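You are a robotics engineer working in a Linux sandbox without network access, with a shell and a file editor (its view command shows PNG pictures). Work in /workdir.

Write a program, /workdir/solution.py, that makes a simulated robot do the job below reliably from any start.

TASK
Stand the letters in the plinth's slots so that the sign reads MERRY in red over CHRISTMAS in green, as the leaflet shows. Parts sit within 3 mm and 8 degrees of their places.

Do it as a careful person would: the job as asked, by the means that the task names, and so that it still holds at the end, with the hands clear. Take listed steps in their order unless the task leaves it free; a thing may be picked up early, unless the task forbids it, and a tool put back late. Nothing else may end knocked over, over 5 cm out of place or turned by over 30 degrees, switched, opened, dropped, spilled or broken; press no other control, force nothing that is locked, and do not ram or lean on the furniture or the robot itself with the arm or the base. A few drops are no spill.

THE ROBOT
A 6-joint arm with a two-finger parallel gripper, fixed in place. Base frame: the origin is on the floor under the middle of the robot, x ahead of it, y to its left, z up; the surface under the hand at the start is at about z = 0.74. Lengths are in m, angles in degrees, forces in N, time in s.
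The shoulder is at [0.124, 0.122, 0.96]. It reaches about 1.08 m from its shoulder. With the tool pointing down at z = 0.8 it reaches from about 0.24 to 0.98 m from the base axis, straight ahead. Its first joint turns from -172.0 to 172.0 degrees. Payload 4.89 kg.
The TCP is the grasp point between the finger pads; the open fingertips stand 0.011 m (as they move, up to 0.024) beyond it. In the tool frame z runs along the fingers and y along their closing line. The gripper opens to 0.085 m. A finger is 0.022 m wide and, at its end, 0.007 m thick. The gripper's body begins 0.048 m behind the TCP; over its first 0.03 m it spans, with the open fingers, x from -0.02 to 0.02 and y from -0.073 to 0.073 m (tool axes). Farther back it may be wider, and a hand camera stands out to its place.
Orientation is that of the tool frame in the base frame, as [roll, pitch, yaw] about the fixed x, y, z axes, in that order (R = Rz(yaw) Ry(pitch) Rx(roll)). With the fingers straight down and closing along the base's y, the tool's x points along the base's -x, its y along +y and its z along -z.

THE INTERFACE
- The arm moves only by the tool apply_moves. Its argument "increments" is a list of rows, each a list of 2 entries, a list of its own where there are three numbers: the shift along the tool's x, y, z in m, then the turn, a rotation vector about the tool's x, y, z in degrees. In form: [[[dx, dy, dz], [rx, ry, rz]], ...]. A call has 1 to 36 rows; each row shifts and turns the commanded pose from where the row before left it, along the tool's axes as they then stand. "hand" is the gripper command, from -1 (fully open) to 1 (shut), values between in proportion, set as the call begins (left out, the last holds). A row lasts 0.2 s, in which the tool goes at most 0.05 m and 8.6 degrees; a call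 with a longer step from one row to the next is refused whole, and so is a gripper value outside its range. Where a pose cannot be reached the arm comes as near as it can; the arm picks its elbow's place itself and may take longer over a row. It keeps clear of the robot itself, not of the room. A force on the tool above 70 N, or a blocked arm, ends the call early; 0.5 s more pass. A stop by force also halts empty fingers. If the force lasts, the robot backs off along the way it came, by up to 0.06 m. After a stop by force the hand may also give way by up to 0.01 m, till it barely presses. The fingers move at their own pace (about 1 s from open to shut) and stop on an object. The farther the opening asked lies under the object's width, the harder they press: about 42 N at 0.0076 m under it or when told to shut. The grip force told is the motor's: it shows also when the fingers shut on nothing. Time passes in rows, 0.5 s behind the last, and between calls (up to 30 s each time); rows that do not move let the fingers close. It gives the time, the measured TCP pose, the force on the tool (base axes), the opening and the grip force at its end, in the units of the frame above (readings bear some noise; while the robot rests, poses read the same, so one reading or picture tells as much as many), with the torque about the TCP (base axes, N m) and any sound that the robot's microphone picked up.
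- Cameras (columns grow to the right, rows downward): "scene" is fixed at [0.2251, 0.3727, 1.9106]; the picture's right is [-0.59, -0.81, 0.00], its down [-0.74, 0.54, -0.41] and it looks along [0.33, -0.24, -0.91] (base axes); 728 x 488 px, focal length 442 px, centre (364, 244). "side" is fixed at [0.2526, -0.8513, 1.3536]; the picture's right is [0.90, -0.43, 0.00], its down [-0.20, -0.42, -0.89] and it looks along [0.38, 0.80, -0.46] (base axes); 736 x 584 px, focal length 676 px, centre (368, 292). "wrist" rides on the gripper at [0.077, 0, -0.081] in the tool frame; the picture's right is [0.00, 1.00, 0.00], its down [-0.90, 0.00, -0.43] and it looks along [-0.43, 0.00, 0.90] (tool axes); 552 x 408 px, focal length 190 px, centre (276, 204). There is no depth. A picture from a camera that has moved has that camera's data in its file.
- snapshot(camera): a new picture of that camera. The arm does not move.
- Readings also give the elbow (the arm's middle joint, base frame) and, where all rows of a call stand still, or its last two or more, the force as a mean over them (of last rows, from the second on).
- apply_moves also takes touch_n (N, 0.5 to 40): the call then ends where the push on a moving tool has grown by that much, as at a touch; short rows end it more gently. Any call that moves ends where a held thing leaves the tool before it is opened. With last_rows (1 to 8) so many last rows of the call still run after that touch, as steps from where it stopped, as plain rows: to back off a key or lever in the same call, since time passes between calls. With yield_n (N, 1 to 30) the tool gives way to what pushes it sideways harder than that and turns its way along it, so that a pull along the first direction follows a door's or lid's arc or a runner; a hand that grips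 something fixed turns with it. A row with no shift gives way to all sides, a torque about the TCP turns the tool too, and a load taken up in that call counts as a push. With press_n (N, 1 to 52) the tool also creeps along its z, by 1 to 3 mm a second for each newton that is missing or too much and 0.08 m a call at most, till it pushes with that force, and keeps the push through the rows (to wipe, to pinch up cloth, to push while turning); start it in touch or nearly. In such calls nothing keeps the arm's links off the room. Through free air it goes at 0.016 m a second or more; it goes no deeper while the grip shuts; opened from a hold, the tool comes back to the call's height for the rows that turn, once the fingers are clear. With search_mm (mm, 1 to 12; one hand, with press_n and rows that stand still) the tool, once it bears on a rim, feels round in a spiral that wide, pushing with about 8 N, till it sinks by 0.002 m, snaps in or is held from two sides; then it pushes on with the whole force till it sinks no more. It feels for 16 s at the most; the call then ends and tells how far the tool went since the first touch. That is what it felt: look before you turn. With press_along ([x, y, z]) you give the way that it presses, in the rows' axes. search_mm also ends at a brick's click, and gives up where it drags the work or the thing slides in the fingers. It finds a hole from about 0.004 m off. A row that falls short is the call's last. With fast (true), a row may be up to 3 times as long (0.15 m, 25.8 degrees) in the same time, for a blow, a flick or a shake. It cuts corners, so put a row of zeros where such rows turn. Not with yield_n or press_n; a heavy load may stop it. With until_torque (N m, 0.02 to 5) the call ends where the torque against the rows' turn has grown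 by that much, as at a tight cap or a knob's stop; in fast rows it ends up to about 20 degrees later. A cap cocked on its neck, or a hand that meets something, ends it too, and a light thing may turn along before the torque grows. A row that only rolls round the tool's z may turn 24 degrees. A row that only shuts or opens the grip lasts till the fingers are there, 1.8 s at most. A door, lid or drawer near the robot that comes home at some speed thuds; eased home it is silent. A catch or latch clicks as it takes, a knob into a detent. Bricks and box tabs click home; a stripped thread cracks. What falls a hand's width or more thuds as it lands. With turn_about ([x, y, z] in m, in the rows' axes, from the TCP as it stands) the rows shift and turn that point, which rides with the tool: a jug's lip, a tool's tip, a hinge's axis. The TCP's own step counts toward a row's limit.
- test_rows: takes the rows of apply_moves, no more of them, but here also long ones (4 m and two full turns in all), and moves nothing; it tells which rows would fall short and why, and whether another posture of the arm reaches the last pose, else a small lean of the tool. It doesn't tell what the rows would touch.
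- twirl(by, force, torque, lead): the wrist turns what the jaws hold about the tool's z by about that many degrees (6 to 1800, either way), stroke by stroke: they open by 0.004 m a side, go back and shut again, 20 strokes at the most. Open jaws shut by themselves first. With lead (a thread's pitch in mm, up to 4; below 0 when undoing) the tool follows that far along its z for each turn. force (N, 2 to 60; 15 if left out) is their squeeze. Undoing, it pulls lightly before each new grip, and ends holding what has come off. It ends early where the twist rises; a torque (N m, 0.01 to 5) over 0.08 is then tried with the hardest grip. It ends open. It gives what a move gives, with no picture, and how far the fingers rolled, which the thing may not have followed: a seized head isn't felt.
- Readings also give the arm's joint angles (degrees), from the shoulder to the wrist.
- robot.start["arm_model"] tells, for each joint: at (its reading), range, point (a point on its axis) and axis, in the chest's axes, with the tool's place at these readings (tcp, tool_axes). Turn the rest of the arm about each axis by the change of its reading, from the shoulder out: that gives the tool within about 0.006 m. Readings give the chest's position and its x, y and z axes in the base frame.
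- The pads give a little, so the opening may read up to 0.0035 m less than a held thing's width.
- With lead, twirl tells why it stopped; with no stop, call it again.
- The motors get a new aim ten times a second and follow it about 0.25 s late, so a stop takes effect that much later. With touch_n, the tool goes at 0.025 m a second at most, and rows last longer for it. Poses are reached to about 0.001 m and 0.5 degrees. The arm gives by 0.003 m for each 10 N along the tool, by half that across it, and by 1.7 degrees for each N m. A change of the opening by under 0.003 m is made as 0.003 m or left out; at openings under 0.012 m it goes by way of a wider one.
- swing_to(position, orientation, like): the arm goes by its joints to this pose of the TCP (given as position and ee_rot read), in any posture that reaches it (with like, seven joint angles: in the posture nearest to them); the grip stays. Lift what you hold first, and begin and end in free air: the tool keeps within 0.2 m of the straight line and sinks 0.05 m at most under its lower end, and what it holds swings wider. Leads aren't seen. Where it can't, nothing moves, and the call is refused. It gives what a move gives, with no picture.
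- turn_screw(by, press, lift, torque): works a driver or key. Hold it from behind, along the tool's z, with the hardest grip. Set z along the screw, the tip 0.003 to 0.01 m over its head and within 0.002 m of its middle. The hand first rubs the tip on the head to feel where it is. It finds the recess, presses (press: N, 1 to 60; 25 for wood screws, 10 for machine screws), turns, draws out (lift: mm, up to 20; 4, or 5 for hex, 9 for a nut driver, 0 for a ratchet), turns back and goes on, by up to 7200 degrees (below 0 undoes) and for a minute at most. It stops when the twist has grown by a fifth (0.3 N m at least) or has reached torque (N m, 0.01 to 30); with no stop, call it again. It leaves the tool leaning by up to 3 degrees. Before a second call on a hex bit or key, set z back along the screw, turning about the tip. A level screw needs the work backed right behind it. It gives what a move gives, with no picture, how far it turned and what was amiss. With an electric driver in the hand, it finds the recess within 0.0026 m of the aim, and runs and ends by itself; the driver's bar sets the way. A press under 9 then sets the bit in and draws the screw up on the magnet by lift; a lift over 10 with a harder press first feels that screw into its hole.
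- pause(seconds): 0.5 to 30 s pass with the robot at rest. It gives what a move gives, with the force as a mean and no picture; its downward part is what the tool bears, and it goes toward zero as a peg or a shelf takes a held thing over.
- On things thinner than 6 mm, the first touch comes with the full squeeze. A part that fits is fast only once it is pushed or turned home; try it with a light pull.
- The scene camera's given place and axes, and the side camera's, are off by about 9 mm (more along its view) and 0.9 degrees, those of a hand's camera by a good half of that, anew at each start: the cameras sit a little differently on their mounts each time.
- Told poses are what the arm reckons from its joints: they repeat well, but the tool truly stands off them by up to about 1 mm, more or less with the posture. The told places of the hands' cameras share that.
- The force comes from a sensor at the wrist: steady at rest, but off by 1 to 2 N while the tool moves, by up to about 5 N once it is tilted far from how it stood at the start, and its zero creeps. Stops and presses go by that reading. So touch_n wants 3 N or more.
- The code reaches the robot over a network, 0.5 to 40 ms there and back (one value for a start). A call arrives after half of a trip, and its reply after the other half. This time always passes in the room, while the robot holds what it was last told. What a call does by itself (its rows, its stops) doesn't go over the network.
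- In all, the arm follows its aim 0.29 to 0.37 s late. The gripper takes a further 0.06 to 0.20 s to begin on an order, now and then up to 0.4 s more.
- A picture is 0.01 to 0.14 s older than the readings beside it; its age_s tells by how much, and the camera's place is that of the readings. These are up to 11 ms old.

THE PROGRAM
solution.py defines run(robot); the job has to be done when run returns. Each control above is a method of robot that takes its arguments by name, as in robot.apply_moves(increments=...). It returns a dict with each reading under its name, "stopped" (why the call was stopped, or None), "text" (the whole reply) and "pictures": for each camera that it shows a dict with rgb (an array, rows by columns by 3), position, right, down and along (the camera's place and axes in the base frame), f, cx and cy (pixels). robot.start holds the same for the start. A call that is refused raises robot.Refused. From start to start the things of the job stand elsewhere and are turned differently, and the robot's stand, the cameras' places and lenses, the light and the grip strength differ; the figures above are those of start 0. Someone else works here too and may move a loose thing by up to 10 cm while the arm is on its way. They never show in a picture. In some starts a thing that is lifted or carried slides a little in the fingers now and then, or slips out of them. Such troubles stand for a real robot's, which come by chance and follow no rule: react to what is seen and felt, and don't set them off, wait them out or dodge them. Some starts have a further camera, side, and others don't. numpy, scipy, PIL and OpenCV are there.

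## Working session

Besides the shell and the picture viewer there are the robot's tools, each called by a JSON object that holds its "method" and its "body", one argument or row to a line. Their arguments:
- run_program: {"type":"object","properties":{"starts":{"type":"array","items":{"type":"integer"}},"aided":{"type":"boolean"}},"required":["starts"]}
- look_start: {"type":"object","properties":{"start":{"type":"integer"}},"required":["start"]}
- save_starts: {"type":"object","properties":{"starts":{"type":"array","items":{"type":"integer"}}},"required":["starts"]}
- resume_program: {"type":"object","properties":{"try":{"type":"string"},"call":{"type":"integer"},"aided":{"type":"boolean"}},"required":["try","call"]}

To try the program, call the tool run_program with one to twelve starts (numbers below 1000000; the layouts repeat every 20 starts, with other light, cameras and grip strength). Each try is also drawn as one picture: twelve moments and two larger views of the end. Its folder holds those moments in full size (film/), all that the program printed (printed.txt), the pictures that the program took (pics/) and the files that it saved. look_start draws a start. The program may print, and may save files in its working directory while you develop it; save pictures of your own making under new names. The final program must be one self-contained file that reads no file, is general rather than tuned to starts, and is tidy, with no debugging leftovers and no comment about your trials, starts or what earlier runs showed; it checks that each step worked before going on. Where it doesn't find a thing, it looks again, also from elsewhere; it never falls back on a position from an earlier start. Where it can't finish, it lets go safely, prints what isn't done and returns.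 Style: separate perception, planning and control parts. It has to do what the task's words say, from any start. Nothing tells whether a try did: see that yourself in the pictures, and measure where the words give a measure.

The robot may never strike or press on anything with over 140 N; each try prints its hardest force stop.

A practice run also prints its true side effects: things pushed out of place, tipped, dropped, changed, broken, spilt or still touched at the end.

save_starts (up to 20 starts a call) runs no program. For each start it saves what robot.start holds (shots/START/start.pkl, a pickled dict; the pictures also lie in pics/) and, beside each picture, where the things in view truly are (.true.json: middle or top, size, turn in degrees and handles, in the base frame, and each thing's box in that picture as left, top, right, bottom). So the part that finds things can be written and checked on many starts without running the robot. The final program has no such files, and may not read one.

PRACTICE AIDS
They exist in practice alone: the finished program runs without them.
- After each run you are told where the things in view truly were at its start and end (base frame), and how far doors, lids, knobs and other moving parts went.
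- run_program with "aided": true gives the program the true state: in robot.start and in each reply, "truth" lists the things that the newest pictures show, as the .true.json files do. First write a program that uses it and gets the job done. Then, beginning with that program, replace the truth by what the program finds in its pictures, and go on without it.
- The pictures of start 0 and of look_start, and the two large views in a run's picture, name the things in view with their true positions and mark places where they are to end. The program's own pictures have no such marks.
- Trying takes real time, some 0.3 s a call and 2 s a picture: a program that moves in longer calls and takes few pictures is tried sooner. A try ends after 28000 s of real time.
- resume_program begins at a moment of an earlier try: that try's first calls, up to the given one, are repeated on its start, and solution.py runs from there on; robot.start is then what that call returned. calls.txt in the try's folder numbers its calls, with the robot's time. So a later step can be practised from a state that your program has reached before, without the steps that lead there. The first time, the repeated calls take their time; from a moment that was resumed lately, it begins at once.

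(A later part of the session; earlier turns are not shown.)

```bash
cd /workdir; cat src/g_arm.py src/h1_lookout.py src/h2_handler.py src/z_main.py
```

```text
# ======================================================================================
# Control
# ======================================================================================


class Mishap(Exception):
    """A step has failed. Things may have moved around the given place."""

    def __init__(self, what, place=None):
        super().__init__(what)
        self.place = place


class Arm:
    """Moves the tool through poses of the base frame and takes pictures."""

    STILL = [[0.0, 0.0, 0.0], [0.0, 0.0, 0.0]]
    MAX_ROWS = 36

    def __init__(self, robot, planner):
        self.robot, self.planner = robot, planner
        self.reply = robot.start
        self.aim = self.pose
        self.command = None
        self.lens = Lens(robot.start["pictures"]["wrist"], self.pose)

    @property
    def pose(self):
        return make_pose(self.reply["position"], turn("xyz", self.reply["ee_rot"]))

    @property
    def opening(self):
        return self.reply["gripper_width"]

    @property
    def upward_force(self):
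        return self.reply.get("mean force", self.reply["ft_force"])[2]

    def _call(self, rows, **options):
        """Runs the rows; False if they were stopped. The aim is then drawn toward the measured pose."""
        self.reply = self.robot.apply_moves(increments=rows, **options)
        off = inverse(self.aim) @ self.pose
        astray = distance_between(self.aim, self.pose) > 2.5 * MM or angle_between(self.aim, self.pose) > 1.5
        share = 1.0 if astray or self.reply["stopped"] else 0.25
        self.aim = self.aim @ twist_pose(share * np.r_[off[:3, 3], Rotation.from_matrix(off[:3, :3]).as_rotvec()])
        return not self.reply["stopped"]

    def follow(self, stops, step=0.04, **options):
        """Goes along straight lines through the stops; False if it was stopped or a line is out of reach."""
        poses = [self.aim]
        for stop in stops:
            leg = self.planner.line(poses[-1], stop, step, 8.0)
            if leg is None:
                return False
            poses += [*leg[1:], stop]
        for first in range(1, len(poses), self.MAX_ROWS):
            part = poses[first - 1:first + self.MAX_ROWS]
            changes = [inverse(a) @ b for a, b in zip(part, part[1:])]
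            self.aim = part[-1]
            if not self._call([[c[:3, 3].tolist(), Rotation.from_matrix(c[:3, :3]).as_rotvec(degrees=True).tolist()]
                               for c in changes], **options):
                return False
        return True

    def go(self, goal, held=None):
        """Takes a clear route to the goal, with the points (tool frame) of what the hand holds."""
        route = self.planner.route(self.aim, goal, self.opening, held)
        if route is None:
            raise Mishap("no clear way was found")
        if not self.follow(route) or distance_between(self.pose, goal) > 6 * MM:
            raise Mishap("the arm was stopped on its way", self.pose[:3, 3])

    def rise(self, height):
        """Goes straight up, as far as that is in reach and leads no nearer to anything."""
        way = shifted(self.aim, steps(0, height, 0.01)[:, None] * UP)
        gaps = self.planner.clearance(way, self.opening)
        free = self.planner.kinematics.reaches(way) & (gaps > min(gaps[0] - MM, 5 * MM))
        self.follow([way[max(np.append(free, False).argmin() - 1, 0)]], step=0.015)

    def feel_home(self, force, width_mm):
        """Presses straight down, feeling round for a hole where the held thing lands on a rim."""
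        self._call([self.STILL] * 3, press_n=force, search_mm=width_mm, press_along=(-self.aim[2, :3]).tolist())

    def relax(self):
        """Gives way to the forces and torques on the tool."""
        self._call([self.STILL] * 4, yield_n=1)
        self.aim = self.pose

    def set_opening(self, opening):
        """Drives the fingers to the opening and waits for them."""
        command = float(np.clip(1 - 2 * opening / Hand.MAX_OPENING, -1, 1))
        if command == self.command:
            return
        self.command = command
        self._call([self.STILL] * 2, hand=command)
        for _ in range(3):
            before = self.opening
            if abs(before - opening) < 1.5 * MM:
                break
            self._call([self.STILL])
            if abs(self.opening - before) < 0.3 * MM:
                break

    def look(self):
        return View(self.lens, self.robot.snapshot(camera="wrist")["pictures"]["wrist"], self.opening)




class Lookout:
    """Moves the camera to where it shows what has to be known."""

    POSTS = ((0.6, 0.1), (0.55, 0.3), (0.55, -0.1), (0.48, 0.1))

    def __init__(self, arm, observer):
        self.arm, self.observer = arm, observer
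        self.planner, self.scene = arm.planner, observer.scene

    def post(self, x, y):
        """A high pose from which the camera overlooks the table."""
        return make_pose((x, y, self.scene.table + 0.3), TOOL_DOWN @ turn("y", -12))

    def _visit(self, poses):
        self.arm.set_opening(0.0)
        views = []
        for pose in poses:
            with suppress(Mishap):
                self.arm.go(pose)
                views.append(self.arm.look())
        return views

    def _views_of(self, targets, count, known=()):
        return self._visit(self.planner.survey(self.arm.lens, targets, count, self.arm.pose, [view.tool for view in known]))

    def _sign_targets(self):
        return to_world(self.scene.plinth, np.array([slot.middle for slot in SLOTS]))

    def get_bearings(self):
        """Finds the plinth and the leaflet and calibrates the camera; gives the views that it took."""
        scene = self.scene
        for post in self.POSTS:
            views = self._visit([self.post(*post)])
            scene.plinth = find_plinth(views, SLOTS, scene.table) if views else None
            if scene.plinth is not None:
                behind = to_world(scene.plinth, grid([0.12, 0.18], [-0.24, -0.2, 0.2, 0.24], [0.03]))
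                views += self._views_of(np.vstack([self._sign_targets(), behind]), 10, views)
                plinth = calibrate(self.arm.lens, views, scene.plinth)
                leaflet = None if plinth is None else find_leaflet(views, plinth)
                if leaflet is not None:
                    scene.place_plinth(plinth)
                    scene.place_leaflet(leaflet)
                    return views
        raise Mishap("the plinth and its leaflet were not found")

    def _area(self, low, high):
        return grid(steps(low[0], high[0], 0.05), steps(low[1], high[1], 0.05), [self.scene.table + 0.035])

    def survey(self, known=()):
        """Looks over the whole table. Known views, of an empty plinth, go into a finer calibration."""
        scene = self.scene
        x, y = scene.plinth[:2, 3]
        low, high = np.array([x - 0.42, y - 0.65]), np.array([scene.wall, y + 0.72])
        views = [*known, *self._views_of(self._area(low + [0.05, 0.13], high - [0.04, 0.12]), 32 - len(known) * 2 // 3, known)]
        plinth = calibrate(self.arm.lens, views, scene.plinth) if known else None
        if plinth is not None:
            scene.place_plinth(plinth)
        elif not self.observer.follow_plinth(views):
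            self.locate_plinth()
        leaflet = find_leaflet(views, scene.plinth)
        if leaflet is not None:
            scene.place_leaflet(leaflet)
        self.observer.review(views, low, high)

    def search(self, place, radius=0.16):
        """Looks anew at all that is around a place."""
        low, high = place[:2] - radius, place[:2] + radius
        views = self._views_of(self._area(low, high), 10)
        if gaps_to(plinth_boxes(self.scene.plinth), place, 0.0, 1.0) < radius and not self.observer.follow_plinth(views):
            self.locate_plinth()
        self.observer.review(views, low, high)

    def locate_plinth(self):
        """Looks for the plinth from above, near its last place and then all around that."""
        views = []
        for post in self.POSTS:
            views += self._visit([self.post(*post)])
            if self.observer.follow_plinth(views) or self.observer.refind_plinth(views):
                return
        raise Mishap("the plinth was not found again")

    def inspect(self, letter):
        """Checks a letter's name and pose from near by."""
        views = self._visit(self.planner.close_views(self.arm.lens, letter, 2, self.arm.pose))
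        shown = self.observer.confirm(letter, views)
        if shown is None:
            views += self._views_of(letter.middle[None], 3, views)
            shown = self.observer.confirm(letter, views)
        if shown is False:
            self.scene.letters.remove(letter)
            raise Mishap(f"the {letter} is not where it was", letter.middle)
        letter.views = tuple(views)

    def check_sign(self):
        """Checks that each letter is home in its slot; one that isn't counts as loose again."""
        self.locate_plinth()
        views = self._views_of(self._sign_targets() + 0.03 * UP, 10)
        self.observer.follow_plinth(views)
        for letter in [letter for letter in self.scene.letters if letter.slot]:
            if not self.observer.confirm(letter, views):
                with suppress(Mishap):
                    self.inspect(letter)


class Handler:
    """Takes, carries and leaves letters, and checks each step."""

    def __init__(self, arm, observer, strategy):
        self.arm, self.observer, self.strategy, self.scene = arm, observer, strategy, observer.scene
        self.letter = None  # that the hand holds
        self.grasp = None
        self.seen = None  # the pose in the hand at which pictures last showed that letter

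    def carry_out(self, transfer):
        self._take(transfer)
        if transfer.slot is None:
            self._put_down(transfer.goal)
        else:
            self._insert(transfer.slot, inverse(self.scene.plinth) @ transfer.goal)

    def let_go(self):
        """Puts down what the hand still holds: on a free spot or, failing that, right below."""
        for _ in range(2):
            if self.letter:
                with suppress(Mishap):
                    self._put_down(self.strategy.without([]).set_down(self.letter, self.grasp))
        if self.letter:
            self.arm.follow([shifted(self.arm.aim, -0.3 * UP)], step=0.01, touch_n=4)
            self.arm.set_opening(self.grasp.width + 0.015)
            self.arm.rise(0.1)
            self.letter = None

    @property
    def _load(self):
        """Points of the held letter, in the tool frame."""
        return to_world(inverse(self.grasp.pose), self.letter.shape.skin)

    def _grips(self, width):
        return -4 * MM < self.arm.opening - width < 3 * MM

    def _check_hold(self):
        if self.arm.opening < self.grasp.width - 4 * MM:
            letter, self.letter, place = self.letter, None, self.arm.pose[:3, 3]
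            self.arm.rise(0.08)
            raise Mishap(f"the {letter} slipped out of the fingers", place)

    def _carry(self, goal):
        try:
            self.arm.go(goal, self._load)
        finally:
            self._check_hold()

    def _take(self, transfer):
        arm, letter, access, planned = self.arm, transfer.letter, transfer.take, transfer.letter.pose
        arm.set_opening(access.opening)
        arm.go(access.outside)
        if not self.observer.recheck(letter, arm.look()):
            self.scene.letters.remove(letter)
            raise Mishap(f"the {letter} has moved", letter.middle)
        outside, tool = (letter.pose @ inverse(planned) @ pose for pose in (access.outside, access.tool))
        arm.follow([outside, tool], step=0.01, touch_n=5)
        arrived = distance_between(arm.pose, tool) < 2.5 * MM
        if arrived:
            # The pads centre the letter between them; along them it is gripped where the tool has really come to.
            off = inverse(tool) @ arm.pose
            roll = Rotation.from_matrix(off[:3, :3]).as_rotvec()[1]
            grasp = replace(transfer.grasp, pose=transfer.grasp.pose @ twist_pose([off[0, 3], 0, off[2, 3], 0, roll, 0]))
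            arm.set_opening(0.0)
            if self._grips(grasp.width):
                self.scene.letters.remove(letter)
                self.letter, self.grasp, self.seen = letter, grasp, None
                self._watch_slide(arm.look())
                if self._lift():
                    return
                self.letter = None
                self.scene.letters.append(letter)
        self.scene.failed_grasps.append(tool)
        arm.set_opening(access.opening)
        arm.follow([outside], step=0.01)
        raise Mishap(f"the {letter} could not be picked up", letter.middle)

    def _lift(self):
        """Lifts the gripped letter; False, with the letter back down, if it sticks in something."""
        arm, start = self.arm, self.arm.aim
        for wiggle in (0, 0, 3, -3):
            if wiggle:
                tenon = make_pose(to_world(inverse(self.grasp.pose), TENON / 2 * UP))
                arm.follow([arm.aim @ tenon @ make_pose(rotation=turn("y", wiggle)) @ inverse(tenon)])
            lifted = arm.follow([shifted(arm.aim, (start[2, 3] + LIFT - arm.aim[2, 3]) * UP)], step=0.005, touch_n=4)
            self._check_hold()
            if lifted:
                return True
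            arm.relax()
        arm.follow([start], step=0.005, touch_n=8)
        return False

    def _watch_slide(self, view):
        """Corrects the grasp by how far the letter has moved in the picture since the last look."""
        return
        held = inverse(self.grasp.pose)
        score, seen = self.observer.in_hand(self.letter, held if self.seen is None else self.seen, view) or (0.0, None)
        if score > LEAST_AGREEMENT:
            before = held if self.seen is None else self.seen
            moved = np.linalg.norm(to_world(seen, self.letter.shape.skin) - to_world(before, self.letter.shape.skin), axis=1).max()
            if moved > (4 * MM if self.seen is None else 1.2 * MM):
                self.grasp, self.seen = replace(self.grasp, pose=inverse(seen @ inverse(before) @ held)), seen
            elif self.seen is None:
                self.seen = seen

    def _way_out(self, goal):
        for margin in (*Strategy.MARGINS, -3 * MM):
            leave = self.strategy.without([], margin).leave(self.letter, self.grasp, goal)
            if leave:
                return leave
        raise Mishap(f"there is no room to leave the {self.letter}")

    def _release(self, leave):
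        """Opens the fingers and backs away. The letter is then part of the scene again."""
        arm, letter = self.arm, self.letter
        off = arm.aim[:3, 3] - leave.tool[:3, 3]
        self.letter, letter.pose, letter.views = None, arm.pose @ inverse(self.grasp.pose), ()
        self.scene.letters.append(letter)
        arm.set_opening(leave.opening)
        arm.follow([shifted(leave.outside, off)], step=0.012)
        return letter

    def _put_down(self, goal):
        if goal is None:
            raise Mishap("no free spot was found")
        self._carry(shifted(goal @ self.grasp.pose, LIFT * UP))
        self._watch_slide(self.arm.look())
        leave = self._way_out(goal)
        self.arm.follow([shifted(leave.tool, -0.012 * UP)], step=0.002, touch_n=5)
        self._check_hold()
        self._release(leave).staged = True

    def _hover(self, slot, seat):
        """Brings the letter over its seat (plinth frame), looking at the plinth and at the letter on the way down."""
        arm, scene = self.arm, self.scene
        for height in (0.085, LIFT):
            tool = shifted(scene.plinth @ seat @ self.grasp.pose, height * UP)
            if height == LIFT or len(arm.planner.usable(tool[None], self.grasp.width, 5 * MM)):
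                self._carry(tool)
                view = arm.look()
                if not self.observer.follow_plinth([view]) and not self.observer.refind_plinth([view]):
                    raise Mishap("the plinth is not where it was", scene.plinth[:3, 3])
                self._watch_slide(view)

    def _insert(self, slot, seat):
        arm = self.arm
        self._hover(slot, seat)
        leave = self._way_out(self.scene.plinth @ seat)
        for width in (4, 8):
            arm.follow([shifted(leave.tool, (TENON + 5 * MM) * UP)], step=0.004, touch_n=5)
            arm.feel_home(15, width)
            self._check_hold()
            left = arm.pose[2, 3] - leave.tool[2, 3]
            if left < 8 * MM:
                letter = self._release(leave)
                if abs(left) < 2 * MM:
                    letter.slot, letter.pose = slot, slot.seat(self.scene.plinth)
                return
            arm.follow([shifted(arm.aim, 6 * MM * UP)], step=0.003)
        arm.follow([shifted(leave.tool, LIFT * UP)], step=0.01)
        raise Mishap(f"the {self.letter} did not go into its slot", self.arm.pose[:3, 3])


# ======================================================================================
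# The job
# ======================================================================================


class Job:
    ROUNDS = 3
    STEPS = 9

    def __init__(self, robot):
        self.scene = Scene()
        planner, observer = Planner(Kinematics(robot.start), self.scene), Observer(self.scene)
        self.arm = Arm(robot, planner)
        self.strategy = Strategy(planner)
        self.lookout = Lookout(self.arm, observer)
        self.handler = Handler(self.arm, observer, self.strategy)

    def build_sign(self):
        self.lookout.survey(self.lookout.get_bearings())
        for letter in self.strategy.would_be_shut_in():
            self._advance(letter, None)
        for _ in range(self.ROUNDS):
            for slot in SLOTS:
                self._fill(slot)
            self.lookout.check_sign()
            if not self.scene.empty_slots:
                return

    def _fill(self, slot):
        surveyed = False
        for _ in range(self.STEPS):
            if slot not in self.scene.empty_slots:
                return
            letter = self.strategy.choose(slot)
            if letter is not None:
                self._advance(letter, slot)
            elif surveyed:
                return
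            else:
                self.lookout.survey()
                surveyed = True

    def _advance(self, letter, slot):
        """Makes one transfer that brings the letter nearer to its slot, and looks again if it fails."""
        try:
            name = str(letter)
            if letter in self.scene.letters and not letter.views:
                self.lookout.inspect(letter)
            if letter not in self.scene.letters or letter.slot or str(letter) != name:
                return
            transfer = self.strategy.next_transfer(letter, slot)
            if transfer is None:
                raise Mishap(f"no way was found to take the {letter}", letter.middle)
            if transfer.letter is letter or transfer.letter.views:
                self.handler.carry_out(transfer)
            else:
                self.lookout.inspect(transfer.letter)
        except Mishap as mishap:
            print(f"Trying again: {mishap}.")
            self.handler.let_go()
            if mishap.place is not None:
                self.lookout.search(mishap.place)

    def withdraw(self):
        """Leaves the hand empty and clear of everything."""
        self.handler.let_go()
        self.arm.rise(0.1)
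        with suppress(Mishap):
            self.arm.go(self.lookout.post(self.scene.front_lane - 0.05, 0.1))


def run(robot):
    job = Job(robot)
    try:
        job.build_sign()
    except (Mishap, robot.Refused) as error:
        print(f"Stopped: {error}.")
    job.withdraw()
    if job.scene.empty_slots:
        print("Not in place:", ", ".join(str(slot) for slot in job.scene.empty_slots))
    else:
        print("The sign reads MERRY CHRISTMAS.")
```

```bash
cd /workdir; cat src/d1_letters.py
```

```text
# ======================================================================================
# Perception: the letters
# ======================================================================================


WOOD, PAINT = 1, 2
LEAST_AGREEMENT = 0.6
HEAP_SIZE = 4000  # points; a larger lump of paint is not a letter
LEANING = [turn("y", roll) @ turn("z", spin) for roll in (30, 60, 90, 120, 150)
           for spin in np.arange(0, 360, 30 / np.sin(np.radians(roll)))]


class Patch:
    """Part of a picture, turned toward one place and scaled so that a letter there has a fixed size."""

    SIZE = 176
    CELL = 0.65 * MM
    MIDDLE = (SIZE - 1) / 2

    def __init__(self, view, centre, colour, blockers=(), others=(), cloud=None):
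        along = unit(centre - view.eye)
        right = unit(np.cross(view.pose[:3, 1], along))
        self.pose = make_pose(view.eye, np.stack([right, np.cross(along, right), along], 1))
        self.range = np.linalg.norm(centre - view.eye)
        self.f = self.range / self.CELL
        self.pixel = self.range / view.lens.f * (along @ view.pose[:3, 2]) ** 1.5
        self.weight = 1 / (self.pixel / MM + 0.3) ** 2
        to_patch = np.array([[self.f, 0, self.MIDDLE], [0, self.f, self.MIDDLE], [0, 0, 1]])
        warp = view.lens.matrix @ view.pose[:3, :3].T @ self.pose[:3, :3] @ inverse(to_patch)

        def cut(image):
            return cv2.warpPerspective(image, warp, (self.SIZE,) * 2, flags=cv2.INTER_LINEAR | cv2.WARP_INVERSE_MAP)

        self.paint, self.wood = cut(view.paint[colour]) / np.float32(255), cut(view.wood) / np.float32(255)
        hidden = (sum(cut(paint) for name, paint in view.paint.items() if name != colour) > 100).astype(np.uint8)
        coarse = grid(*[np.arange(1.5, self.SIZE, 4) - self.MIDDLE] * 2)[:, ::-1] * self.CELL
        coarse = to_world(self.pose, np.insert(coarse, 2, self.range, axis=1))
        for box in blockers:
            hidden |= np.kron(box.hides(view.eye, coarse).reshape(self.SIZE // 4, -1), np.ones((4, 4), np.uint8))
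        for other in others:
            ahead = to_local(self.pose, other.middle)
            if ahead[2] > 0.03 and np.abs(ahead[:2]).max() < 0.045 + ahead[2] * self.MIDDLE / self.f:
                labels = self.draw(other.shape, other.pose)
                if ahead[2] < self.range:
                    hidden |= labels > 0
                elif other.colour == colour:
                    hidden |= labels == PAINT
        if cloud is not None:
            at = np.round(self.project(cloud)).astype(int)
            at = at[((at >= 0) & (at < self.SIZE)).all(1)]
            dots = np.zeros_like(hidden)
            dots[at[:, 1], at[:, 0]] = 1
            hidden |= cv2.dilate(dots, np.ones((9, 9), np.uint8))
        rim = 2 * int(self.pixel / self.CELL) + 3
        hidden = cv2.dilate(hidden, np.ones((rim, rim), np.uint8))
        self.valid = ((cut(view.clear) > 0) & (hidden == 0)).astype(np.float32)

    def project(self, points):
        local = to_local(self.pose, points)
        return local[..., :2] * (self.f / np.maximum(local[..., 2:], 1e-3)) + self.MIDDLE

    def draw(self, shape, pose):
        """The letter as it would show: WOOD, PAINT or 0 for each pixel."""
        labels = np.zeros((self.SIZE,) * 2, np.uint8)
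        eye = to_local(pose, self.pose[:3, 3])
        parts = [([BASE_OUTLINE], WOOD), (shape.outlines, PAINT)]
        for outlines, label in parts if eye[2] > BAR_TOP else parts[::-1]:
            rims = [np.round(np.clip(self.project(to_world(pose, on_layers(o))), -999, 999) * 16).astype(np.int32)
                    .reshape(2, -1, 2) for o in outlines]
            cv2.fillPoly(labels, [rim[int(eye[1] > 0)] for rim in rims], label, shift=4)
            for front, back in rims:
                for quad in np.stack([front, back, np.roll(back, 1, 0), np.roll(front, 1, 0)], 1):
                    cv2.fillConvexPoly(labels, quad, label, shift=4)
        return labels

    def soften(self, mask):
        return cv2.GaussianBlur(mask.astype(np.float32), (0, 0), 0.6 * self.pixel / self.CELL)

    def contour_misfit(self, shape, pose, reach):
        """Points on the letter's contour, the outward direction at each, and how far out the pictured contour lies."""
        labels = self.draw(shape, pose)
        offsets = np.linspace(-1, 1, 13) * max(reach, 1.6 * self.pixel) / self.CELL
        found = []
        for (points, along), label, seen in ((shape.paint_edges, PAINT, self.paint), (shape.wood_edges, WOOD, self.wood)):
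            points = to_world(pose, points)
            at = self.project(points)
            normal = unit(self.project(points + along @ pose[:3, :3].T * MM) - at)[:, ::-1] * [1, -1]
            solid = (labels >= label).astype(np.float32)
            step = sample(solid, at - 1.6 * normal) - sample(solid, at + 1.6 * normal)
            on = np.abs(step) > 0.85
            points, at, normal = points[on], at[on], normal[on] * np.sign(step[on])[:, None]
            seen = seen if label == PAINT else np.maximum(seen, self.paint)
            lines = sample(np.dstack([seen, self.soften(solid), self.valid]), at[:, None] + offsets[:, None] * normal[:, None])
            good = (lines[..., 2].min(1) > 0.5) & (lines[:, -1, 0] < (0.98 if label == PAINT else 0.3))
            if label == WOOD:
                good &= (lines[:, 0, 0] > 0.7) & (sample(labels, at - 1.6 * normal) == WOOD)
            shift = (lines[..., 0] - lines[..., 1]).sum(1) * (offsets[1] - offsets[0]) * self.CELL
            found.append((points[good], normal[good] @ self.pose[:3, :2].T, shift[good], np.full(good.sum(), label)))
        return [np.concatenate(part) for part in zip(*found)]

    def shown_share(self, shape, pose):
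        """The share of the letter's paint that nothing would hide."""
        paint = self.draw(shape, pose) == PAINT
        return (self.valid * paint).sum() / (paint.sum() + 1)

    def overlap(self, shape, pose):
        """The areas in which picture and letter agree and disagree."""
        labels = self.draw(shape, pose)
        paint, wood = self.soften(labels == PAINT), self.soften(labels == WOOD)
        near = self.valid * (cv2.blur((labels > 0).astype(np.float32), (41, 41)) > 0.01)
        wrong = np.maximum(np.abs(paint - self.paint) - 0.25, 0) / 0.75
        bare = np.maximum(wood - self.wood - self.paint - 0.25, 0) / 0.75
        return (near * np.minimum(paint, self.paint)).sum(), (near * (wrong + 0.5 * bare)).sum()


def patches_of(views, centre, colour, count, blockers=(), others=(), cloud=None):
    """Patches from the views that show the place best and from different sides."""
    around = centre + grid(*[(-0.015, 0.015)] * 3)
    rays = np.array([view.eye - centre for view in views])
    worth = np.array([view.shows(around, blockers).mean() for view in views]) ** 2 / (dot(rays, rays) + 0.01)
    worth[np.linalg.norm(rays, axis=1) > 0.65] = 0
    patches = []
    while len(patches) < count and worth.max() > 0.3:
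        best = worth.argmax()
        patches.append(Patch(views[best], centre, colour, blockers, others, cloud))
        worth *= 1 - 0.6 * ramp(unit(rays) @ unit(rays[best]), 0.85, 1.0)
        worth[best] = 0
    return patches


def robust_solve(rows, values, weights, scale):
    """Damped least squares that distrusts misfits beyond the scale."""
    change = np.zeros(rows.shape[1])
    for _ in range(4):
        trust = weights / (1 + ((values - rows @ change) / scale) ** 2)
        change = np.linalg.solve((rows.T * trust) @ rows + 0.5 * np.eye(len(change)), (rows.T * trust) @ values)
    return change


def fit_pose(patches, shape, pose, freedom=np.eye(6), reaches=(5, 4, 3, 2, 1.5)):
    """Draws the pose onto the pictured contours. The rows of freedom are the shifts and turns that it may make."""
    lever = np.r_[1, 1, 1, [1 / 0.03] * 3]
    for reach in np.array(reaches) * MM:
        middle = to_world(pose, LETTER_MIDDLE)
        rows, shifts, weights = [], [], []
        for patch in patches:
            points, normals, shift, labels = patch.contour_misfit(shape, pose, reach)
            swell = [(labels == label) * patch.pixel / MM for label in (WOOD, PAINT)]
            rows.append(np.column_stack([np.hstack([normals, np.cross(points - middle, normals)]) * lever @ freedom.T, *swell]))
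            shifts.append(shift)
            weights.append(patch.weight * np.where(labels == PAINT, 1.0, 0.5))
        change = robust_solve(np.vstack(rows), np.concatenate(shifts), np.concatenate(weights), 0.4 * reach)
        twist = change[:-2] @ freedom * lever
        pose = make_pose(middle) @ twist_pose(twist) @ make_pose(-middle) @ pose
    return pose


def agreement(patches, shape, pose):
    """How well the letter at this pose explains the pictures, from 0 to 1."""
    right, wrong = sum(patch.weight * np.array(patch.overlap(shape, pose)) for patch in patches)
    return right / (right + wrong + 30)


def score_of(reading):
    return reading[0]


def at_rest(pose):
    """The pose made exactly upright or flat if it nearly is, and the freedom that is then left to it."""
    for axis in (pose[:3, 2], pose[:3, 1], -pose[:3, 1]):
        if axis[2] > np.cos(np.radians(3.5)):
            middle = to_world(pose, LETTER_MIDDLE)
            level = twist_pose(np.r_[0, 0, 0, np.cross(axis, UP)])
            return make_pose(middle) @ level @ make_pose(-middle) @ pose, np.eye(6)[[0, 1, 2, 5]]
    return pose, np.eye(6)


def settle_pose(patches, shape, pose):
    """The best fit near a pose, and its agreement."""
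    pose, freedom = at_rest(fit_pose(patches, shape, pose, reaches=(4, 3, 2, 2)))
    pose = fit_pose(patches, shape, pose, freedom, (1.5, 1.5))
    return agreement(patches, shape, pose), pose


class Volume:
    """A grid over part of the table, into which pictures are cast."""

    def __init__(self, low, high, heights, cell):
        self.low, self.cell, self.heights = np.array(low[:2], float), cell, np.array(heights)
        self.size = tuple(np.ceil((np.array(high[:2]) - self.low) / cell).astype(int))

    def points(self, cells):
        return np.column_stack([self.low + cells[:, 1:] * self.cell, self.heights[cells[:, 0]]])

    def cast(self, view, images, blockers):
        """The values that the images have at each cell, weighted by nearness; zero where the cell is hidden."""
        rays = view.lens.rays @ view.pose[:3, :3].T.astype(np.float32)
        drop = np.maximum(-rays[..., 2], 1e-3)
        reach = (view.eye[2] - self.heights[0]) / drop
        weight = view.clear * (reach < 0.75) * np.minimum(0.33 / reach, 1) ** 2
        layers = (np.dstack(images) * weight[..., None]).astype(np.float32)
        hit = np.full(drop.shape, -1, np.float32)
        for box in blockers:
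            hit = np.maximum(hit, box.entry_height(view.eye, rays))
        camera = view.lens.matrix @ inverse(view.pose)[:3]
        for height in self.heights:
            warp = camera @ [[0, self.cell, self.low[0]], [self.cell, 0, self.low[1]], [0, 0, height], [0, 0, 1]]
            yield cv2.warpPerspective(cv2.copyTo(layers, (hit < height).view(np.uint8)), warp, self.size[::-1],
                                      flags=cv2.INTER_LINEAR | cv2.WARP_INVERSE_MAP)

    def gather(self, views, images_of, blockers):
        total = None
        for view in views:
            images = images_of(view)
            if total is None:
                total = np.zeros((len(self.heights), *self.size, len(images)), np.float32)
            for layer, cast in zip(total, self.cast(view, images, blockers)):
                layer += cast
        return total


def paint_clouds(views, low, high, table, blockers):
    """For each colour, the points that have it in nearly all views."""
    def images_of(view):
        red, green = (view.paint[colour] / np.float32(255) for colour in ("red", "green"))
        return [red, 1 - green, green, 1 - red]

    volume = Volume(low, high, table + np.arange(2 * MM, 0.15, 3 * MM), 3 * MM)
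    total = volume.gather(views, images_of, blockers)
    return {colour: volume.points(np.argwhere(total[..., k] > 0.75 * total[..., k + 1] + 0.25))
            for colour, k in (("red", 0), ("green", 2))}


def lumps(cloud):
    """The cloud's connected parts."""
    if not len(cloud):
        return []
    cells = tuple(np.round((cloud - cloud.min(0)) / (3 * MM)).astype(int).T)
    filled = np.zeros([c.max() + 1 for c in cells], bool)
    filled[cells] = True
    labels = ndimage.label(filled, np.ones((3, 3, 3)))[0][cells]
    return [cloud[labels == k] for k in np.flatnonzero(np.bincount(labels) >= 50)]


def rough_poses(lump, shape, table, leaning):
    """Resting poses, and leaning ones if asked, by how much of the letter lies in the lump."""
    low = lump.min(0) - 0.06
    filled = np.zeros(np.ceil((lump.max(0) + 0.06 - low) / (3 * MM)).astype(int), np.float32)
    filled[tuple(np.round((lump - low) / (3 * MM)).astype(int).T)] = 1
    filled = ndimage.gaussian_filter(filled, 0.9)
    spread = np.maximum(np.ptp(lump, axis=0) / 2 - 0.022, 3 * MM)
    places = lump.mean(0) + grid(*[steps(-s, s, max(3 * MM, s / 4)) for s in spread])
    core = shape.core[::3] - shape.core.mean(0)
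    found = []
    for k, rest in enumerate(shape.rests + LEANING * leaning):
        rotations = turn("z", np.arange(0, 360, 12.0)[:, None]) @ rest
        cells = np.round((places[:, None, None] - low + core @ rotations.transpose(0, 2, 1)) / (3 * MM)).astype(int)
        score = filled[cells[..., 0], cells[..., 1], cells[..., 2]].mean(-1)
        lowest = ((shape.skin - shape.core.mean(0)) @ rest[2]).min()
        score -= 20 * np.maximum(table - 3 * MM - places[:, 2:] - lowest, 0) + 0.03 * (k > 0)
        best = score.max(0)
        for j in np.flatnonzero((best >= np.roll(best, 1)) & (best >= np.roll(best, -1))):
            place = places[score[:, j].argmax()] - rotations[j] @ shape.core.mean(0)
            found.append((best[j], make_pose(place, rotations[j])))
    return sorted(found, key=lambda item: -item[0])


def readings_of(lump, chars, patches, table, leaning):
    """For each of these letters, the pose that explains the lump best, with its agreement."""
    readings = {}
    for char in chars:
        shape = shape_of(char)
        rough = [pose for _, pose in rough_poses(lump, shape, table, leaning)[:40 if leaning else 10]]
        rough.sort(key=lambda pose: -agreement(patches[:4], shape, pose))
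        fits = [fit_pose(patches[:4], shape, pose, reaches=(5, 4, 3)) for pose in rough[:8 if leaning else 3]]
        readings[char] = max(((agreement(patches, shape, pose), pose) for pose in fits), key=score_of)
    best = max(score for score, _ in readings.values())
    for char, (score, pose) in readings.items():
        if score > best - 0.15:
            readings[char] = settle_pose(patches, shape_of(char), pose)
    return readings


def find_letters(views, clouds, wanted, known, table, blockers, leaning):
    """Finds as many as it can of the wanted letters (colour, char) in the clouds, apart from the known ones."""
    least = LEAST_AGREEMENT if leaning else 0.75
    found = []
    for colour, cloud in clouds.items():
        chars = [char for paint, char in wanted if paint == colour]
        for letter in known:
            cloud = cloud[letter.distance(cloud) > 5 * MM]
        queue = [lump for lump in lumps(cloud) if len(lump) < HEAP_SIZE]
        all_readings = []
        while queue and chars:
            lump = queue.pop()
            apart = cloud[((cloud < lump.min(0) - 4 * MM) | (cloud > lump.max(0) + 4 * MM)).any(1)]
            patches = patches_of(views, lump.mean(0), colour, 8, blockers, known, apart[::1 + len(apart) // 20000])
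            if len(patches) < 2:
                continue
            readings = readings_of(lump, set(chars) if leaning else ALPHABETS[colour], patches, table, leaning)
            char = max(readings, key=lambda c: readings[c][0])
            if readings[char][0] > least:
                all_readings.append(readings)
                queue += lumps(lump[Letter(colour, char, readings[char][1]).distance(lump) > 7 * MM])
        if all_readings:
            scores = np.array([[readings[char][0] for char in chars] for readings in all_readings])
            best = np.array([max(readings.values(), key=score_of)[0] for readings in all_readings])
            fair = (scores > least) & (scores > best[:, None] - 0.1)
            found += [Letter(colour, chars[j], all_readings[i][chars[j]][1])
                      for i, j in zip(*linear_sum_assignment(-scores * fair)) if fair[i, j]]
    return found


def fit_in_hand(patch, shape, tool, held):
    """The agreement and the pose (tool frame) of a letter that may have slid between the pads from the held pose."""
    x, y, z = tool[:3, :3].T
    freedom = np.array([[*x, 0, 0, 0], [*z, 0, 0, 0], [0, 0, 0, *y]])

    def fitted(pose, reaches):
        pose = fit_pose([patch], shape, pose, freedom, reaches)
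        return agreement([patch], shape, pose), pose

    best = fitted(tool @ held, (2, 1.5, 1, 1))
    if best[0] < 0.8:
        slides = grid(steps(-0.012, 0.012, 0.004), steps(-0.004, 0.02, 0.004), steps(-40, 40, 8))
        poses = [tool @ make_pose((dx, 0, dz), turn("y", angle)) @ held for dx, dz, angle in slides]
        poses.sort(key=lambda pose: -agreement([patch], shape, pose))
        other = max((fitted(pose, (3, 2, 1.5, 1, 1)) for pose in poses[:6]), key=score_of)
        best = other if other[0] > best[0] + 0.04 else best
    return best[0], inverse(tool) @ best[1]
```

```bash
cd /workdir; cat src/d2_scene.py; cat dev/debug_tail.py dev/runlog.py
```

```text
def track_plinth(views, plinth, letters, reaches=(3.0, 2.0)):
    """Draws the plinth's pose onto its edges and the letters in it; None if the pictures don't show it near there."""
    seated = [letter for letter in letters if letter.slot]
    points, inward = plinth_edges([slot for slot in SLOTS if slot not in [letter.slot for letter in seated]], True)
    patches = [(letter, patch) for letter in seated for patch in patches_of(
        views, letter.middle, letter.colour, 2, plinth_boxes(plinth), [other for other in letters if other is not letter])]
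    for reach in reaches:
        world, way = to_world(plinth, points), inward @ plinth[:3, :3].T
        parts, expected = [], 0
        for view in views:
            found, at, normal = measure_edges(view, world, way, reach, plinth_boxes(plinth))
            gain = dot(view.project(world + way * MM) - view.project(world), normal)
            shift = dot(at - view.project(world), normal) / np.maximum(gain, 0.01) * MM
            parts.append([part[found & (gain > 0.4)] for part in (world, way, shift, np.minimum(gain, 1.5) ** 2)])
            expected += (view.shows(world + 2 * MM * UP, plinth_boxes(plinth)) & (gain > 0.4)).sum()
        found = sum(len(part[0]) for part in parts)
        for letter, patch in patches:
            at, normal, shift, labels = patch.contour_misfit(letter.shape, letter.slot.seat(plinth), reach * MM)
            parts.append([part[labels == PAINT] for part in (at, normal, shift, np.full(len(at), 0.1 * patch.weight))])
        at, normal, shift, weights = (np.concatenate(part) for part in zip(*parts))
        arm, normal = to_local(plinth, at), normal @ plinth[:3, :3]
        rows = np.column_stack([normal[:, :2], np.cross(arm, normal)[:, 2] / 0.1])
        change = robust_solve(rows, shift, weights, 0.3 * reach * MM)
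        plinth = moved_on_table(plinth, change * [1, 1, 1 / 0.1])
    fitting = np.abs(shift - rows @ change)[:found] < 1.2 * MM
    return plinth if fitting.sum() > max(20, 0.35 * expected) else None


# ======================================================================================
# Perception: the scene as a whole
# ======================================================================================


class Clutter:
    """The height of the other things on the table, and where the table is bare."""

    CELL = 2.5 * MM
    LEVELS = np.array([22, 45, 70, 95, 120, 150]) * MM

    def __init__(self, low, high, table):
        self.table = table
        self.volume = Volume(low, high, [table + HOLDER_HEIGHT - MM], self.CELL)
        self.corners = np.array([[*low[:2], table], [*high[:2], table + self.LEVELS[-1]]])
        self.places = self.volume.points(grid([0], *map(range, self.volume.size)).astype(int))
        self.height = np.zeros(self.volume.size, np.float32)
        self.bare = np.zeros(self.volume.size, bool)
        self._fields = []

    def _pixels(self, points):
        return (points[..., :2] - self.volume.low)[..., ::-1] / self.CELL

    def _spread(self, mask):
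        """The distance of each cell from the mask."""
        return np.minimum(cv2.distanceTransform((~mask).view(np.uint8), cv2.DIST_L2, 5), 400) * np.float32(self.CELL)

    def _thick(self, mask, radius):
        """The parts of the mask that a disc of that radius fits into."""
        return mask & (self._spread(self._spread(~mask) > radius) < 1.5 * radius)

    def _straight(self, mask, length):
        """The parts of the mask that lie on straight lines of that length."""
        half, wide = int(length / self.CELL / 2), cv2.dilate(mask.view(np.uint8), np.ones((2, 2), np.uint8))
        lines = np.zeros_like(wide)
        for angle in np.radians(np.arange(0, 180, 5)):
            end = np.round(half * np.array([np.cos(angle), np.sin(angle)])).astype(int)
            kernel = cv2.line(np.zeros((2 * half + 1,) * 2, np.uint8), tuple(half - end), tuple(half + end), 1)
            lines |= cv2.morphologyEx(wide, cv2.MORPH_OPEN, kernel)
        return mask & (self._spread(lines > 0) < 0.015)

    def update(self, views, low, high, blockers, letters, heaps):
        """Maps the holders, the tray's rim and the heaps (a cloud of points) between low and high anew."""
        def images_of(view):
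            vote = 1 - np.maximum(*view.paint.values()) / np.float32(255)
            light = view.brightness
            ridge = ramp(light / (cv2.morphologyEx(light, cv2.MORPH_OPEN, np.ones((9, 9))) + 0.01), 1.05, 1.18)
            return [view.greyness * ramp(light, 0.2, 0.3) * vote, ridge * vote, vote]

        grey, ridge, votes = np.moveaxis(self.volume.gather(views, images_of, blockers)[0], -1, 0)
        seen = votes > 0.6
        low_things = self._thick(seen & (grey < 0.12 * votes), 0.02)
        low_things |= self._straight(seen & (ridge > 0.4 * votes) & (grey > 0.5 * votes), 0.09)
        for letter in letters:
            if letter.corners[:, 2].min() < self.table + 4 * MM:
                low_things &= letter.distance(self.places).reshape(seen.shape) > 2.5 * MM
        height = low_things * self.LEVELS[0]
        cells = np.clip(np.round(self._pixels(heaps)).astype(int), 0, np.array(height.shape[::-1]) - 1)
        np.maximum.at(height, (cells[:, 1], cells[:, 0]), heaps[:, 2] - self.table)
        inside = ((self.places[:, :2] > low[:2]) & (self.places[:, :2] < high[:2])).all(1).reshape(seen.shape)
        self.height[inside] = height[inside]
        self.bare[inside] = ~self._thick(~seen | (grey < 0.8 * votes), 0.014)[inside]
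        self._fields = [self._spread(self.height > below + 1e-4) for below in np.r_[0, self.LEVELS[:-1]]]

    def distance(self, points):
        pixels, height = self._pixels(points), points[..., 2] - self.table
        return np.min([np.hypot(np.maximum(sample(field, pixels, 1.0) - self.CELL / 2, 0), np.maximum(height - level, 0))
                       for field, level in zip(self._fields, self.LEVELS)], axis=0)

    def room(self, points):
        """How far the table is bare around each point."""
        return sample(self._spread(~self.bare | (self.height > 0)), self._pixels(points))


class Scene:
    """What is known of the table and of the things on it."""

    def __init__(self):
        self.table = TABLE_GUESS
        self.plinth = None
        self.leaflet = None
        self.wall = None
        self.letters = []
        self.clutter = None
        self.heaps = np.zeros((0, 3))  # points of large things that are as red as the letters
        self.failed_grasps = []  # poses of the tool

    def place_plinth(self, pose):
        self.plinth, self.table = pose, pose[2, 3]
        for letter in self.letters:
            if letter.slot:
                letter.pose = letter.slot.seat(pose)

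    def place_leaflet(self, pose):
        """Notes the leaflet's pose. The wall begins right behind the place where its foot is first seen."""
        self.leaflet = pose
        self.wall = self.wall or leaflet_boxes(pose)[1].corners[:, 0].max() + 0.01

    def others(self, letter):
        return [other for other in self.letters if other is not letter]

    @property
    def empty_slots(self):
        return [slot for slot in SLOTS if all(letter.slot != slot for letter in self.letters)]

    @property
    def missing(self):
        """The letters (colour, char) whose place isn't known."""
        return list((Counter(INVENTORY) - Counter((letter.colour, letter.char) for letter in self.letters)).elements())

    @property
    def front_lane(self):
        """An x at which the hand can cross the table well in front of the leaflet."""
        return 0.55 if self.plinth is None else self.plinth[0, 3] - 0.1

    @property
    def blockers(self):
        """The boxes of the plinth and the leaflet."""
        boxes = [] if self.plinth is None else plinth_boxes(self.plinth)
        return boxes + ([] if self.leaflet is None else leaflet_boxes(self.leaflet))

    @property
    def fixtures(self):
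        """The wall, the mantel shelf on it and the leaflet's stand; until they are seen, all that is behind the plinth."""
        if self.leaflet is None:
            return [Box.between(np.eye(4), (self.front_lane + 0.2, -2, 0), (3, 2, 3))]
        return [Box.between(np.eye(4), (self.wall, -2, 0), (3, 2, 3)),
                Box.between(np.eye(4), (self.wall - 0.32, -2, self.table + 0.6), (3, 2, 3)),
                Box.between(self.leaflet, (0.09, -LEAFLET_HALF, 0), (LEAFLET_DEPTH, LEAFLET_HALF, 0.15))]

    @property
    def things(self):
        return self.blockers + self.fixtures + self.letters + ([] if self.clutter is None else [self.clutter])


class Observer:
    """Brings the scene up to date with what pictures show."""

    def __init__(self, scene):
        self.scene = scene

    def _patches(self, letter, views, least_share=0.35):
        scene = self.scene
        patches = patches_of(views, letter.middle, letter.colour, 6, scene.blockers, scene.others(letter),
                             scene.heaps if letter.colour == "red" else None)
        return [patch for patch in patches if patch.shown_share(letter.shape, letter.pose) > least_share]

    def _rename(self, letter, char):
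        """Gives the letter another name, and its old name to a loose letter that had the new one."""
        namesakes = [other for other in self.scene.letters
                     if (other.colour, other.char) == (letter.colour, char) and other.slot is None]
        if (letter.colour, char) in self.scene.missing:
            letter.char = char
        elif namesakes:
            other = min(namesakes, key=lambda item: len(item.views))
            other.char, other.views, letter.char = letter.char, (), char
        return letter.char == char

    def confirm(self, letter, views):
        """Fits the letter anew, checking its name and its facing. False if it is gone, None if the views can't tell."""
        patches = self._patches(letter, views)
        if len(patches) < 2:
            return None
        score, pose = settle_pose(patches, letter.shape, letter.pose)
        rivals = [(agreement(patches, shape_of(char), pose @ facing), char, pose @ facing)
                  for char in ALPHABETS[letter.colour] for facing in (np.eye(4), ABOUT_FACE)]
        best, char, turned = max(rivals, key=score_of)
        if best > max(score + 0.02, 0.75) and (char == letter.char or self._rename(letter, char)):
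            score, pose = settle_pose(patches, letter.shape, turned)
        if score < LEAST_AGREEMENT:
            return False
        letter.pose = pose
        self._note_seat(letter)
        return True

    def recheck(self, letter, view):
        """Whether one more view shows the letter where it was; if so, its pose is refined."""
        patches = self._patches(letter, [view], 0.25)
        if not patches:
            return True
        pose = fit_pose(patches, letter.shape, letter.pose, np.eye(6)[[0, 1, 5]], (4, 3, 2))
        if agreement(patches, letter.shape, pose) < 0.5 or not letter.is_near(pose, 3 * MM, 8):
            return False
        if letter.views:
            patches += self._patches(letter, letter.views)
            letter.pose = fit_pose(patches, letter.shape, *at_rest(letter.pose), (1.5, 1.5))
        return True

    def in_hand(self, letter, held, view):
        """The agreement and the pose (tool frame) of a gripped letter; None if the view hardly shows it."""
        patches = self._patches(replace(letter, pose=view.tool @ held), [view], 0.15)
        return fit_in_hand(patches[0], letter.shape, view.tool, held) if patches else None

    def follow_plinth(self, views):
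        """Whether the views show the plinth near its known place; if so, its pose is refined."""
        pose = track_plinth(views, self.scene.plinth, self.scene.letters, (6.0, 3.0, 2.0))
        if pose is not None:
            self.scene.place_plinth(pose)
        return pose is not None

    def refind_plinth(self, views):
        scene = self.scene
        pose = find_plinth(views, scene.empty_slots, scene.table, scene.plinth[:2, 3] - 0.16, scene.plinth[:2, 3] + 0.16)
        if pose is not None:
            scene.place_plinth(pose)
        return pose is not None and self.follow_plinth(views)

    def _note_seat(self, letter):
        letter.slot = None
        for slot in self.scene.empty_slots:
            if str(slot) == str(letter) and any(letter.is_near(seat, 2.5 * MM, 6) for seat in slot.seats(self.scene.plinth)):
                letter.slot, letter.pose = slot, slot.seat(self.scene.plinth)

    def review(self, views, low, high):
        """Checks the known letters between low and high, finds missing ones there, and maps the other things."""
        scene = self.scene
        for letter in list(scene.letters):
            if (letter.middle[:2] > low).all() and (letter.middle[:2] < high).all():
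                letter.views = ()
                if self.confirm(letter, views) is False:
                    scene.letters.remove(letter)
        clouds = paint_clouds(views, low - 0.04, high + 0.04, scene.table, scene.blockers)
        elsewhere = ((scene.heaps[:, :2] < low - 0.04) | (scene.heaps[:, :2] > high + 0.04)).any(1)
        heaps = [lump[::3] for lump in lumps(clouds["red"]) if len(lump) >= HEAP_SIZE]
        scene.heaps = np.vstack([scene.heaps[elsewhere], *heaps])
        for leaning in (False, True):
            for letter in find_letters(views, clouds, scene.missing, scene.letters, scene.table, scene.blockers, leaning):
                self._note_seat(letter)
                scene.letters.append(letter)
        scene.clutter = scene.clutter or Clutter(low, high, scene.table)
        scene.clutter.update(views, low, high, scene.blockers, scene.letters, scene.heaps)


def gaps_to(things, points, radii, limit):
    """The gap between each ball and the nearest of the things, up to the limit."""
    shape, radii = points.shape[:-1], np.broadcast_to(radii, points.shape[:-1]).reshape(-1)
    points = points.reshape(-1, 3)
    gaps = np.full(len(points), limit)
    if not len(points):
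        return gaps.reshape(shape)
    low, high = points.T - (radii + limit), points.T + (radii + limit)
    lowest, highest = low.min(1), high.max(1)
    for thing in things:
        corners = thing.corners
        a, b = corners.min(0), corners.max(0)
        if (lowest < b).all() and (highest > a).all():
            near = np.flatnonzero((low[2] < b[2]) & (high[0] > a[0]) & (low[0] < b[0])
                                  & (high[1] > a[1]) & (low[1] < b[1]) & (high[2] > a[2]))
            if len(near):
                gaps[near] = np.minimum(gaps[near], thing.distance(points[near]) - radii[near])
    return gaps.reshape(shape)


import pickle, sys, time, traceback, copy
LOG=[]; _run=run; _Job=Job; STATE={}
def _who(n=2):
    f=sys._getframe(n); out=[]
    while f and len(out)<7:
        out.append(f.f_code.co_name); f=f.f_back
    return out
def _snap():
    j=STATE.get('job')
    if not j: return {}
    sc,h=j.scene,j.handler
    return dict(plinth=sc.plinth,leaflet=sc.leaflet,error=j.arm.lens.error,tint=j.arm.lens.table_tint,opening=j.arm.opening,letters=[(l.colour,l.char,l.pose,SLOTS.index(l.slot) if l.slot else None) for l in sc.letters],
        held=h.letter and (h.letter.colour,h.letter.char,h.grasp.pose,h.grasp.width,h.seen))
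class Proxy:
    def __init__(s,r): s.r=r; s.start=r.start; s.Refused=r.Refused; s.n=0
    def __getattr__(s,name):
        def call(**kw):
            s.n+=1; who=_who(); rep=getattr(s.r,name)(**kw)
            LOG.append(dict(n=s.n,name=name,who=who,kw=kw,rep={k:v for k,v in rep.items() if k!='pictures'},state=_snap() if name=='snapshot' else None,cpu=time.process_time()))
            if rep.get('stopped') and not any(x in who for x in('_put_down',)) and 'it sank' not in rep['stopped']: print(f'\n  [{s.n}] STOP',who[2],str(rep['stopped'])[8:70])
            return rep
        return call
class Job(_Job):
    def __init__(s,r):
        super().__init__(r); STATE['job']=s; STATE['r']=r
def _wrap(cls,name,after):
    f=getattr(cls,name)
    def g(self,*a,**k):
        r=f(self,*a,**k); after(self,r,*a); return r
    g.__name__='w'; setattr(cls,name,g)
NOTE=[]
def _pre(cls,name,before):
    f=getattr(cls,name)
    def g(self,*a,**k):
        before(self,*a)
        try: return f(self,*a,**k)
        finally:
            print(' '.join(NOTE),end='; '); NOTE.clear()
    setattr(cls,name,g)
def _lean(t): return np.degrees(np.arccos(np.clip(-t[2,2],-1,1)))
_pre(Handler,'carry_out',lambda s,t:NOTE.append(f"[{STATE['r'].n}] {t.letter}>{'slot' if t.slot else 'table'} {'F' if t.grasp.by_faces else 'E%d'%(t.grasp.width/MM)}{_lean(t.take.tool):.0f}"))
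def _rel(s,leave):
    d=(s.arm.pose[:3,3]-leave.tool[:3,3])/MM; NOTE.append(f'd{d[0]:.1f},{d[1]:.1f},{d[2]:.1f}')
_f=Handler._release
def _r2(s,leave): _rel(s,leave); return _f(s,leave)
Handler._release=_r2
def _ih(s,r,letter,held,view):
    if r is None: NOTE.append('h-'); return
    d=np.linalg.norm(to_world(r[1],letter.shape.skin)-to_world(held,letter.shape.skin),axis=1).max()
    NOTE.append(f'h{r[0]:.2f}:{d/MM:.1f}')
_wrap(Observer,'in_hand',_ih)
def _rv(s,r,*a):
    c=s.scene.clutter; LOG[-1]['clutter']=(c.corners,c.height.copy(),c.bare.copy(),s.scene.heaps.astype(np.float32)[::4])
    if s.scene.missing: print(f"  [{STATE['r'].n}] review: missing",[c[0]+ch for c,ch in s.scene.missing])
_wrap(Observer,'review',_rv)
def _cs(s,r):
    if s.scene.empty_slots: print('  check: empty',[str(x) for x in s.scene.empty_slots])
_wrap(Lookout,'check_sign',_cs)
def run(robot):
    p=Proxy(robot)
    try: _run(p)
    except Exception: traceback.print_exc(file=sys.stdout)
    finally:
        j=STATE['job']
        pickle.dump(dict(log=LOG,start={k:v for k,v in robot.start.items() if k!='pictures'}),open('log.pkl','wb'))
        print('calls',p.n,'cpu',round(time.process_time()),'t',j.arm.reply.get('time_s'))
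from common import *
import sys,time,os
import sol as S
from sol import *
class Run:
    def __init__(s,name):
        s.dir=sorted(glob.glob(f'/workdir/runs/{name}*'))[-1] if not os.path.isdir(f'/workdir/runs/{name}') else f'/workdir/runs/{name}'
        d=pickle.load(open(s.dir+'/log.pkl','rb')); s.log={e['n']:e for e in d['log']}; s.start=d['start']
        files=sorted(int(os.path.basename(f).split('_')[0]) for f in glob.glob(s.dir+'/pics/*_wrist.json')); shots=[n for n,e in s.log.items() if e['name']=='snapshot']
        s.file=dict(zip([0]+shots,files)); assert len(files)==len(shots)+1,(len(files),len(shots))
        s.lens=Lens(s.pic(0),make_pose(s.start['position'],turn('xyz',s.start['ee_rot'])))
        last=[e for e in d['log'] if e['state']][-1]['state']; s.lens.error=last['error']; s.lens.table_tint=last['tint']; s.lens.calibrated=True
    def pic(s,n):
        n=s.file[n]
        p=json.load(open(f'{s.dir}/pics/{n:03d}_wrist.json')); p['rgb']=np.ascontiguousarray(cv2.imread(f'{s.dir}/pics/{n:03d}_wrist.png')[...,::-1]); return p
    def view(s,n): return View(s.lens,s.pic(n),s.log[n]['state']['opening'])
    def shots(s,who=None,a=0,b=10**6): return [n for n,e in s.log.items() if e['state'] and a<=n<=b and (who is None or who in e['who'])]
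    def scene(s,n):
        st=s.log[n]['state']; sc=Scene(); sc.letters=[Letter(c,ch,p,None if k is None else SLOTS[k]) for c,ch,p,k in st['letters']]
        if st['plinth'] is not None: sc.plinth=st['plinth']; sc.table=sc.plinth[2,3]
        if st['leaflet'] is not None: sc.place_leaflet(st['leaflet'])
        return sc
    def truth(s,n,name=None):
        t=s.log[n]['rep'].get('truth') or []
        t=t['things'] if isinstance(t,dict) else t
        return [x for x in t if name is None or name in x['name']]
    def tool(s,n):
        while 'position' not in s.log[n]['rep']: n-=1
        r=s.log[n]['rep']; return make_pose(r['position'],turn('xyz',r['ee_rot']))
    def show(s,a,b):
        for n in range(a,b+1):
            e=s.log[n]; r=e['rep']; w='<'.join(x for x in e['who'][:5] if x not in('_call','g','w','look'))
            if e['name']=='snapshot': print(n,'pic',w)
            else: print(n,w,len(e['kw'].get('increments',[])),np.round(r['position'],4),np.round(r['ee_rot']),'F',np.round(r['ft_force'],1),'M',np.round(r['moment'],3),r['gripper_width'],(r['stopped'] or '')[:60])
```

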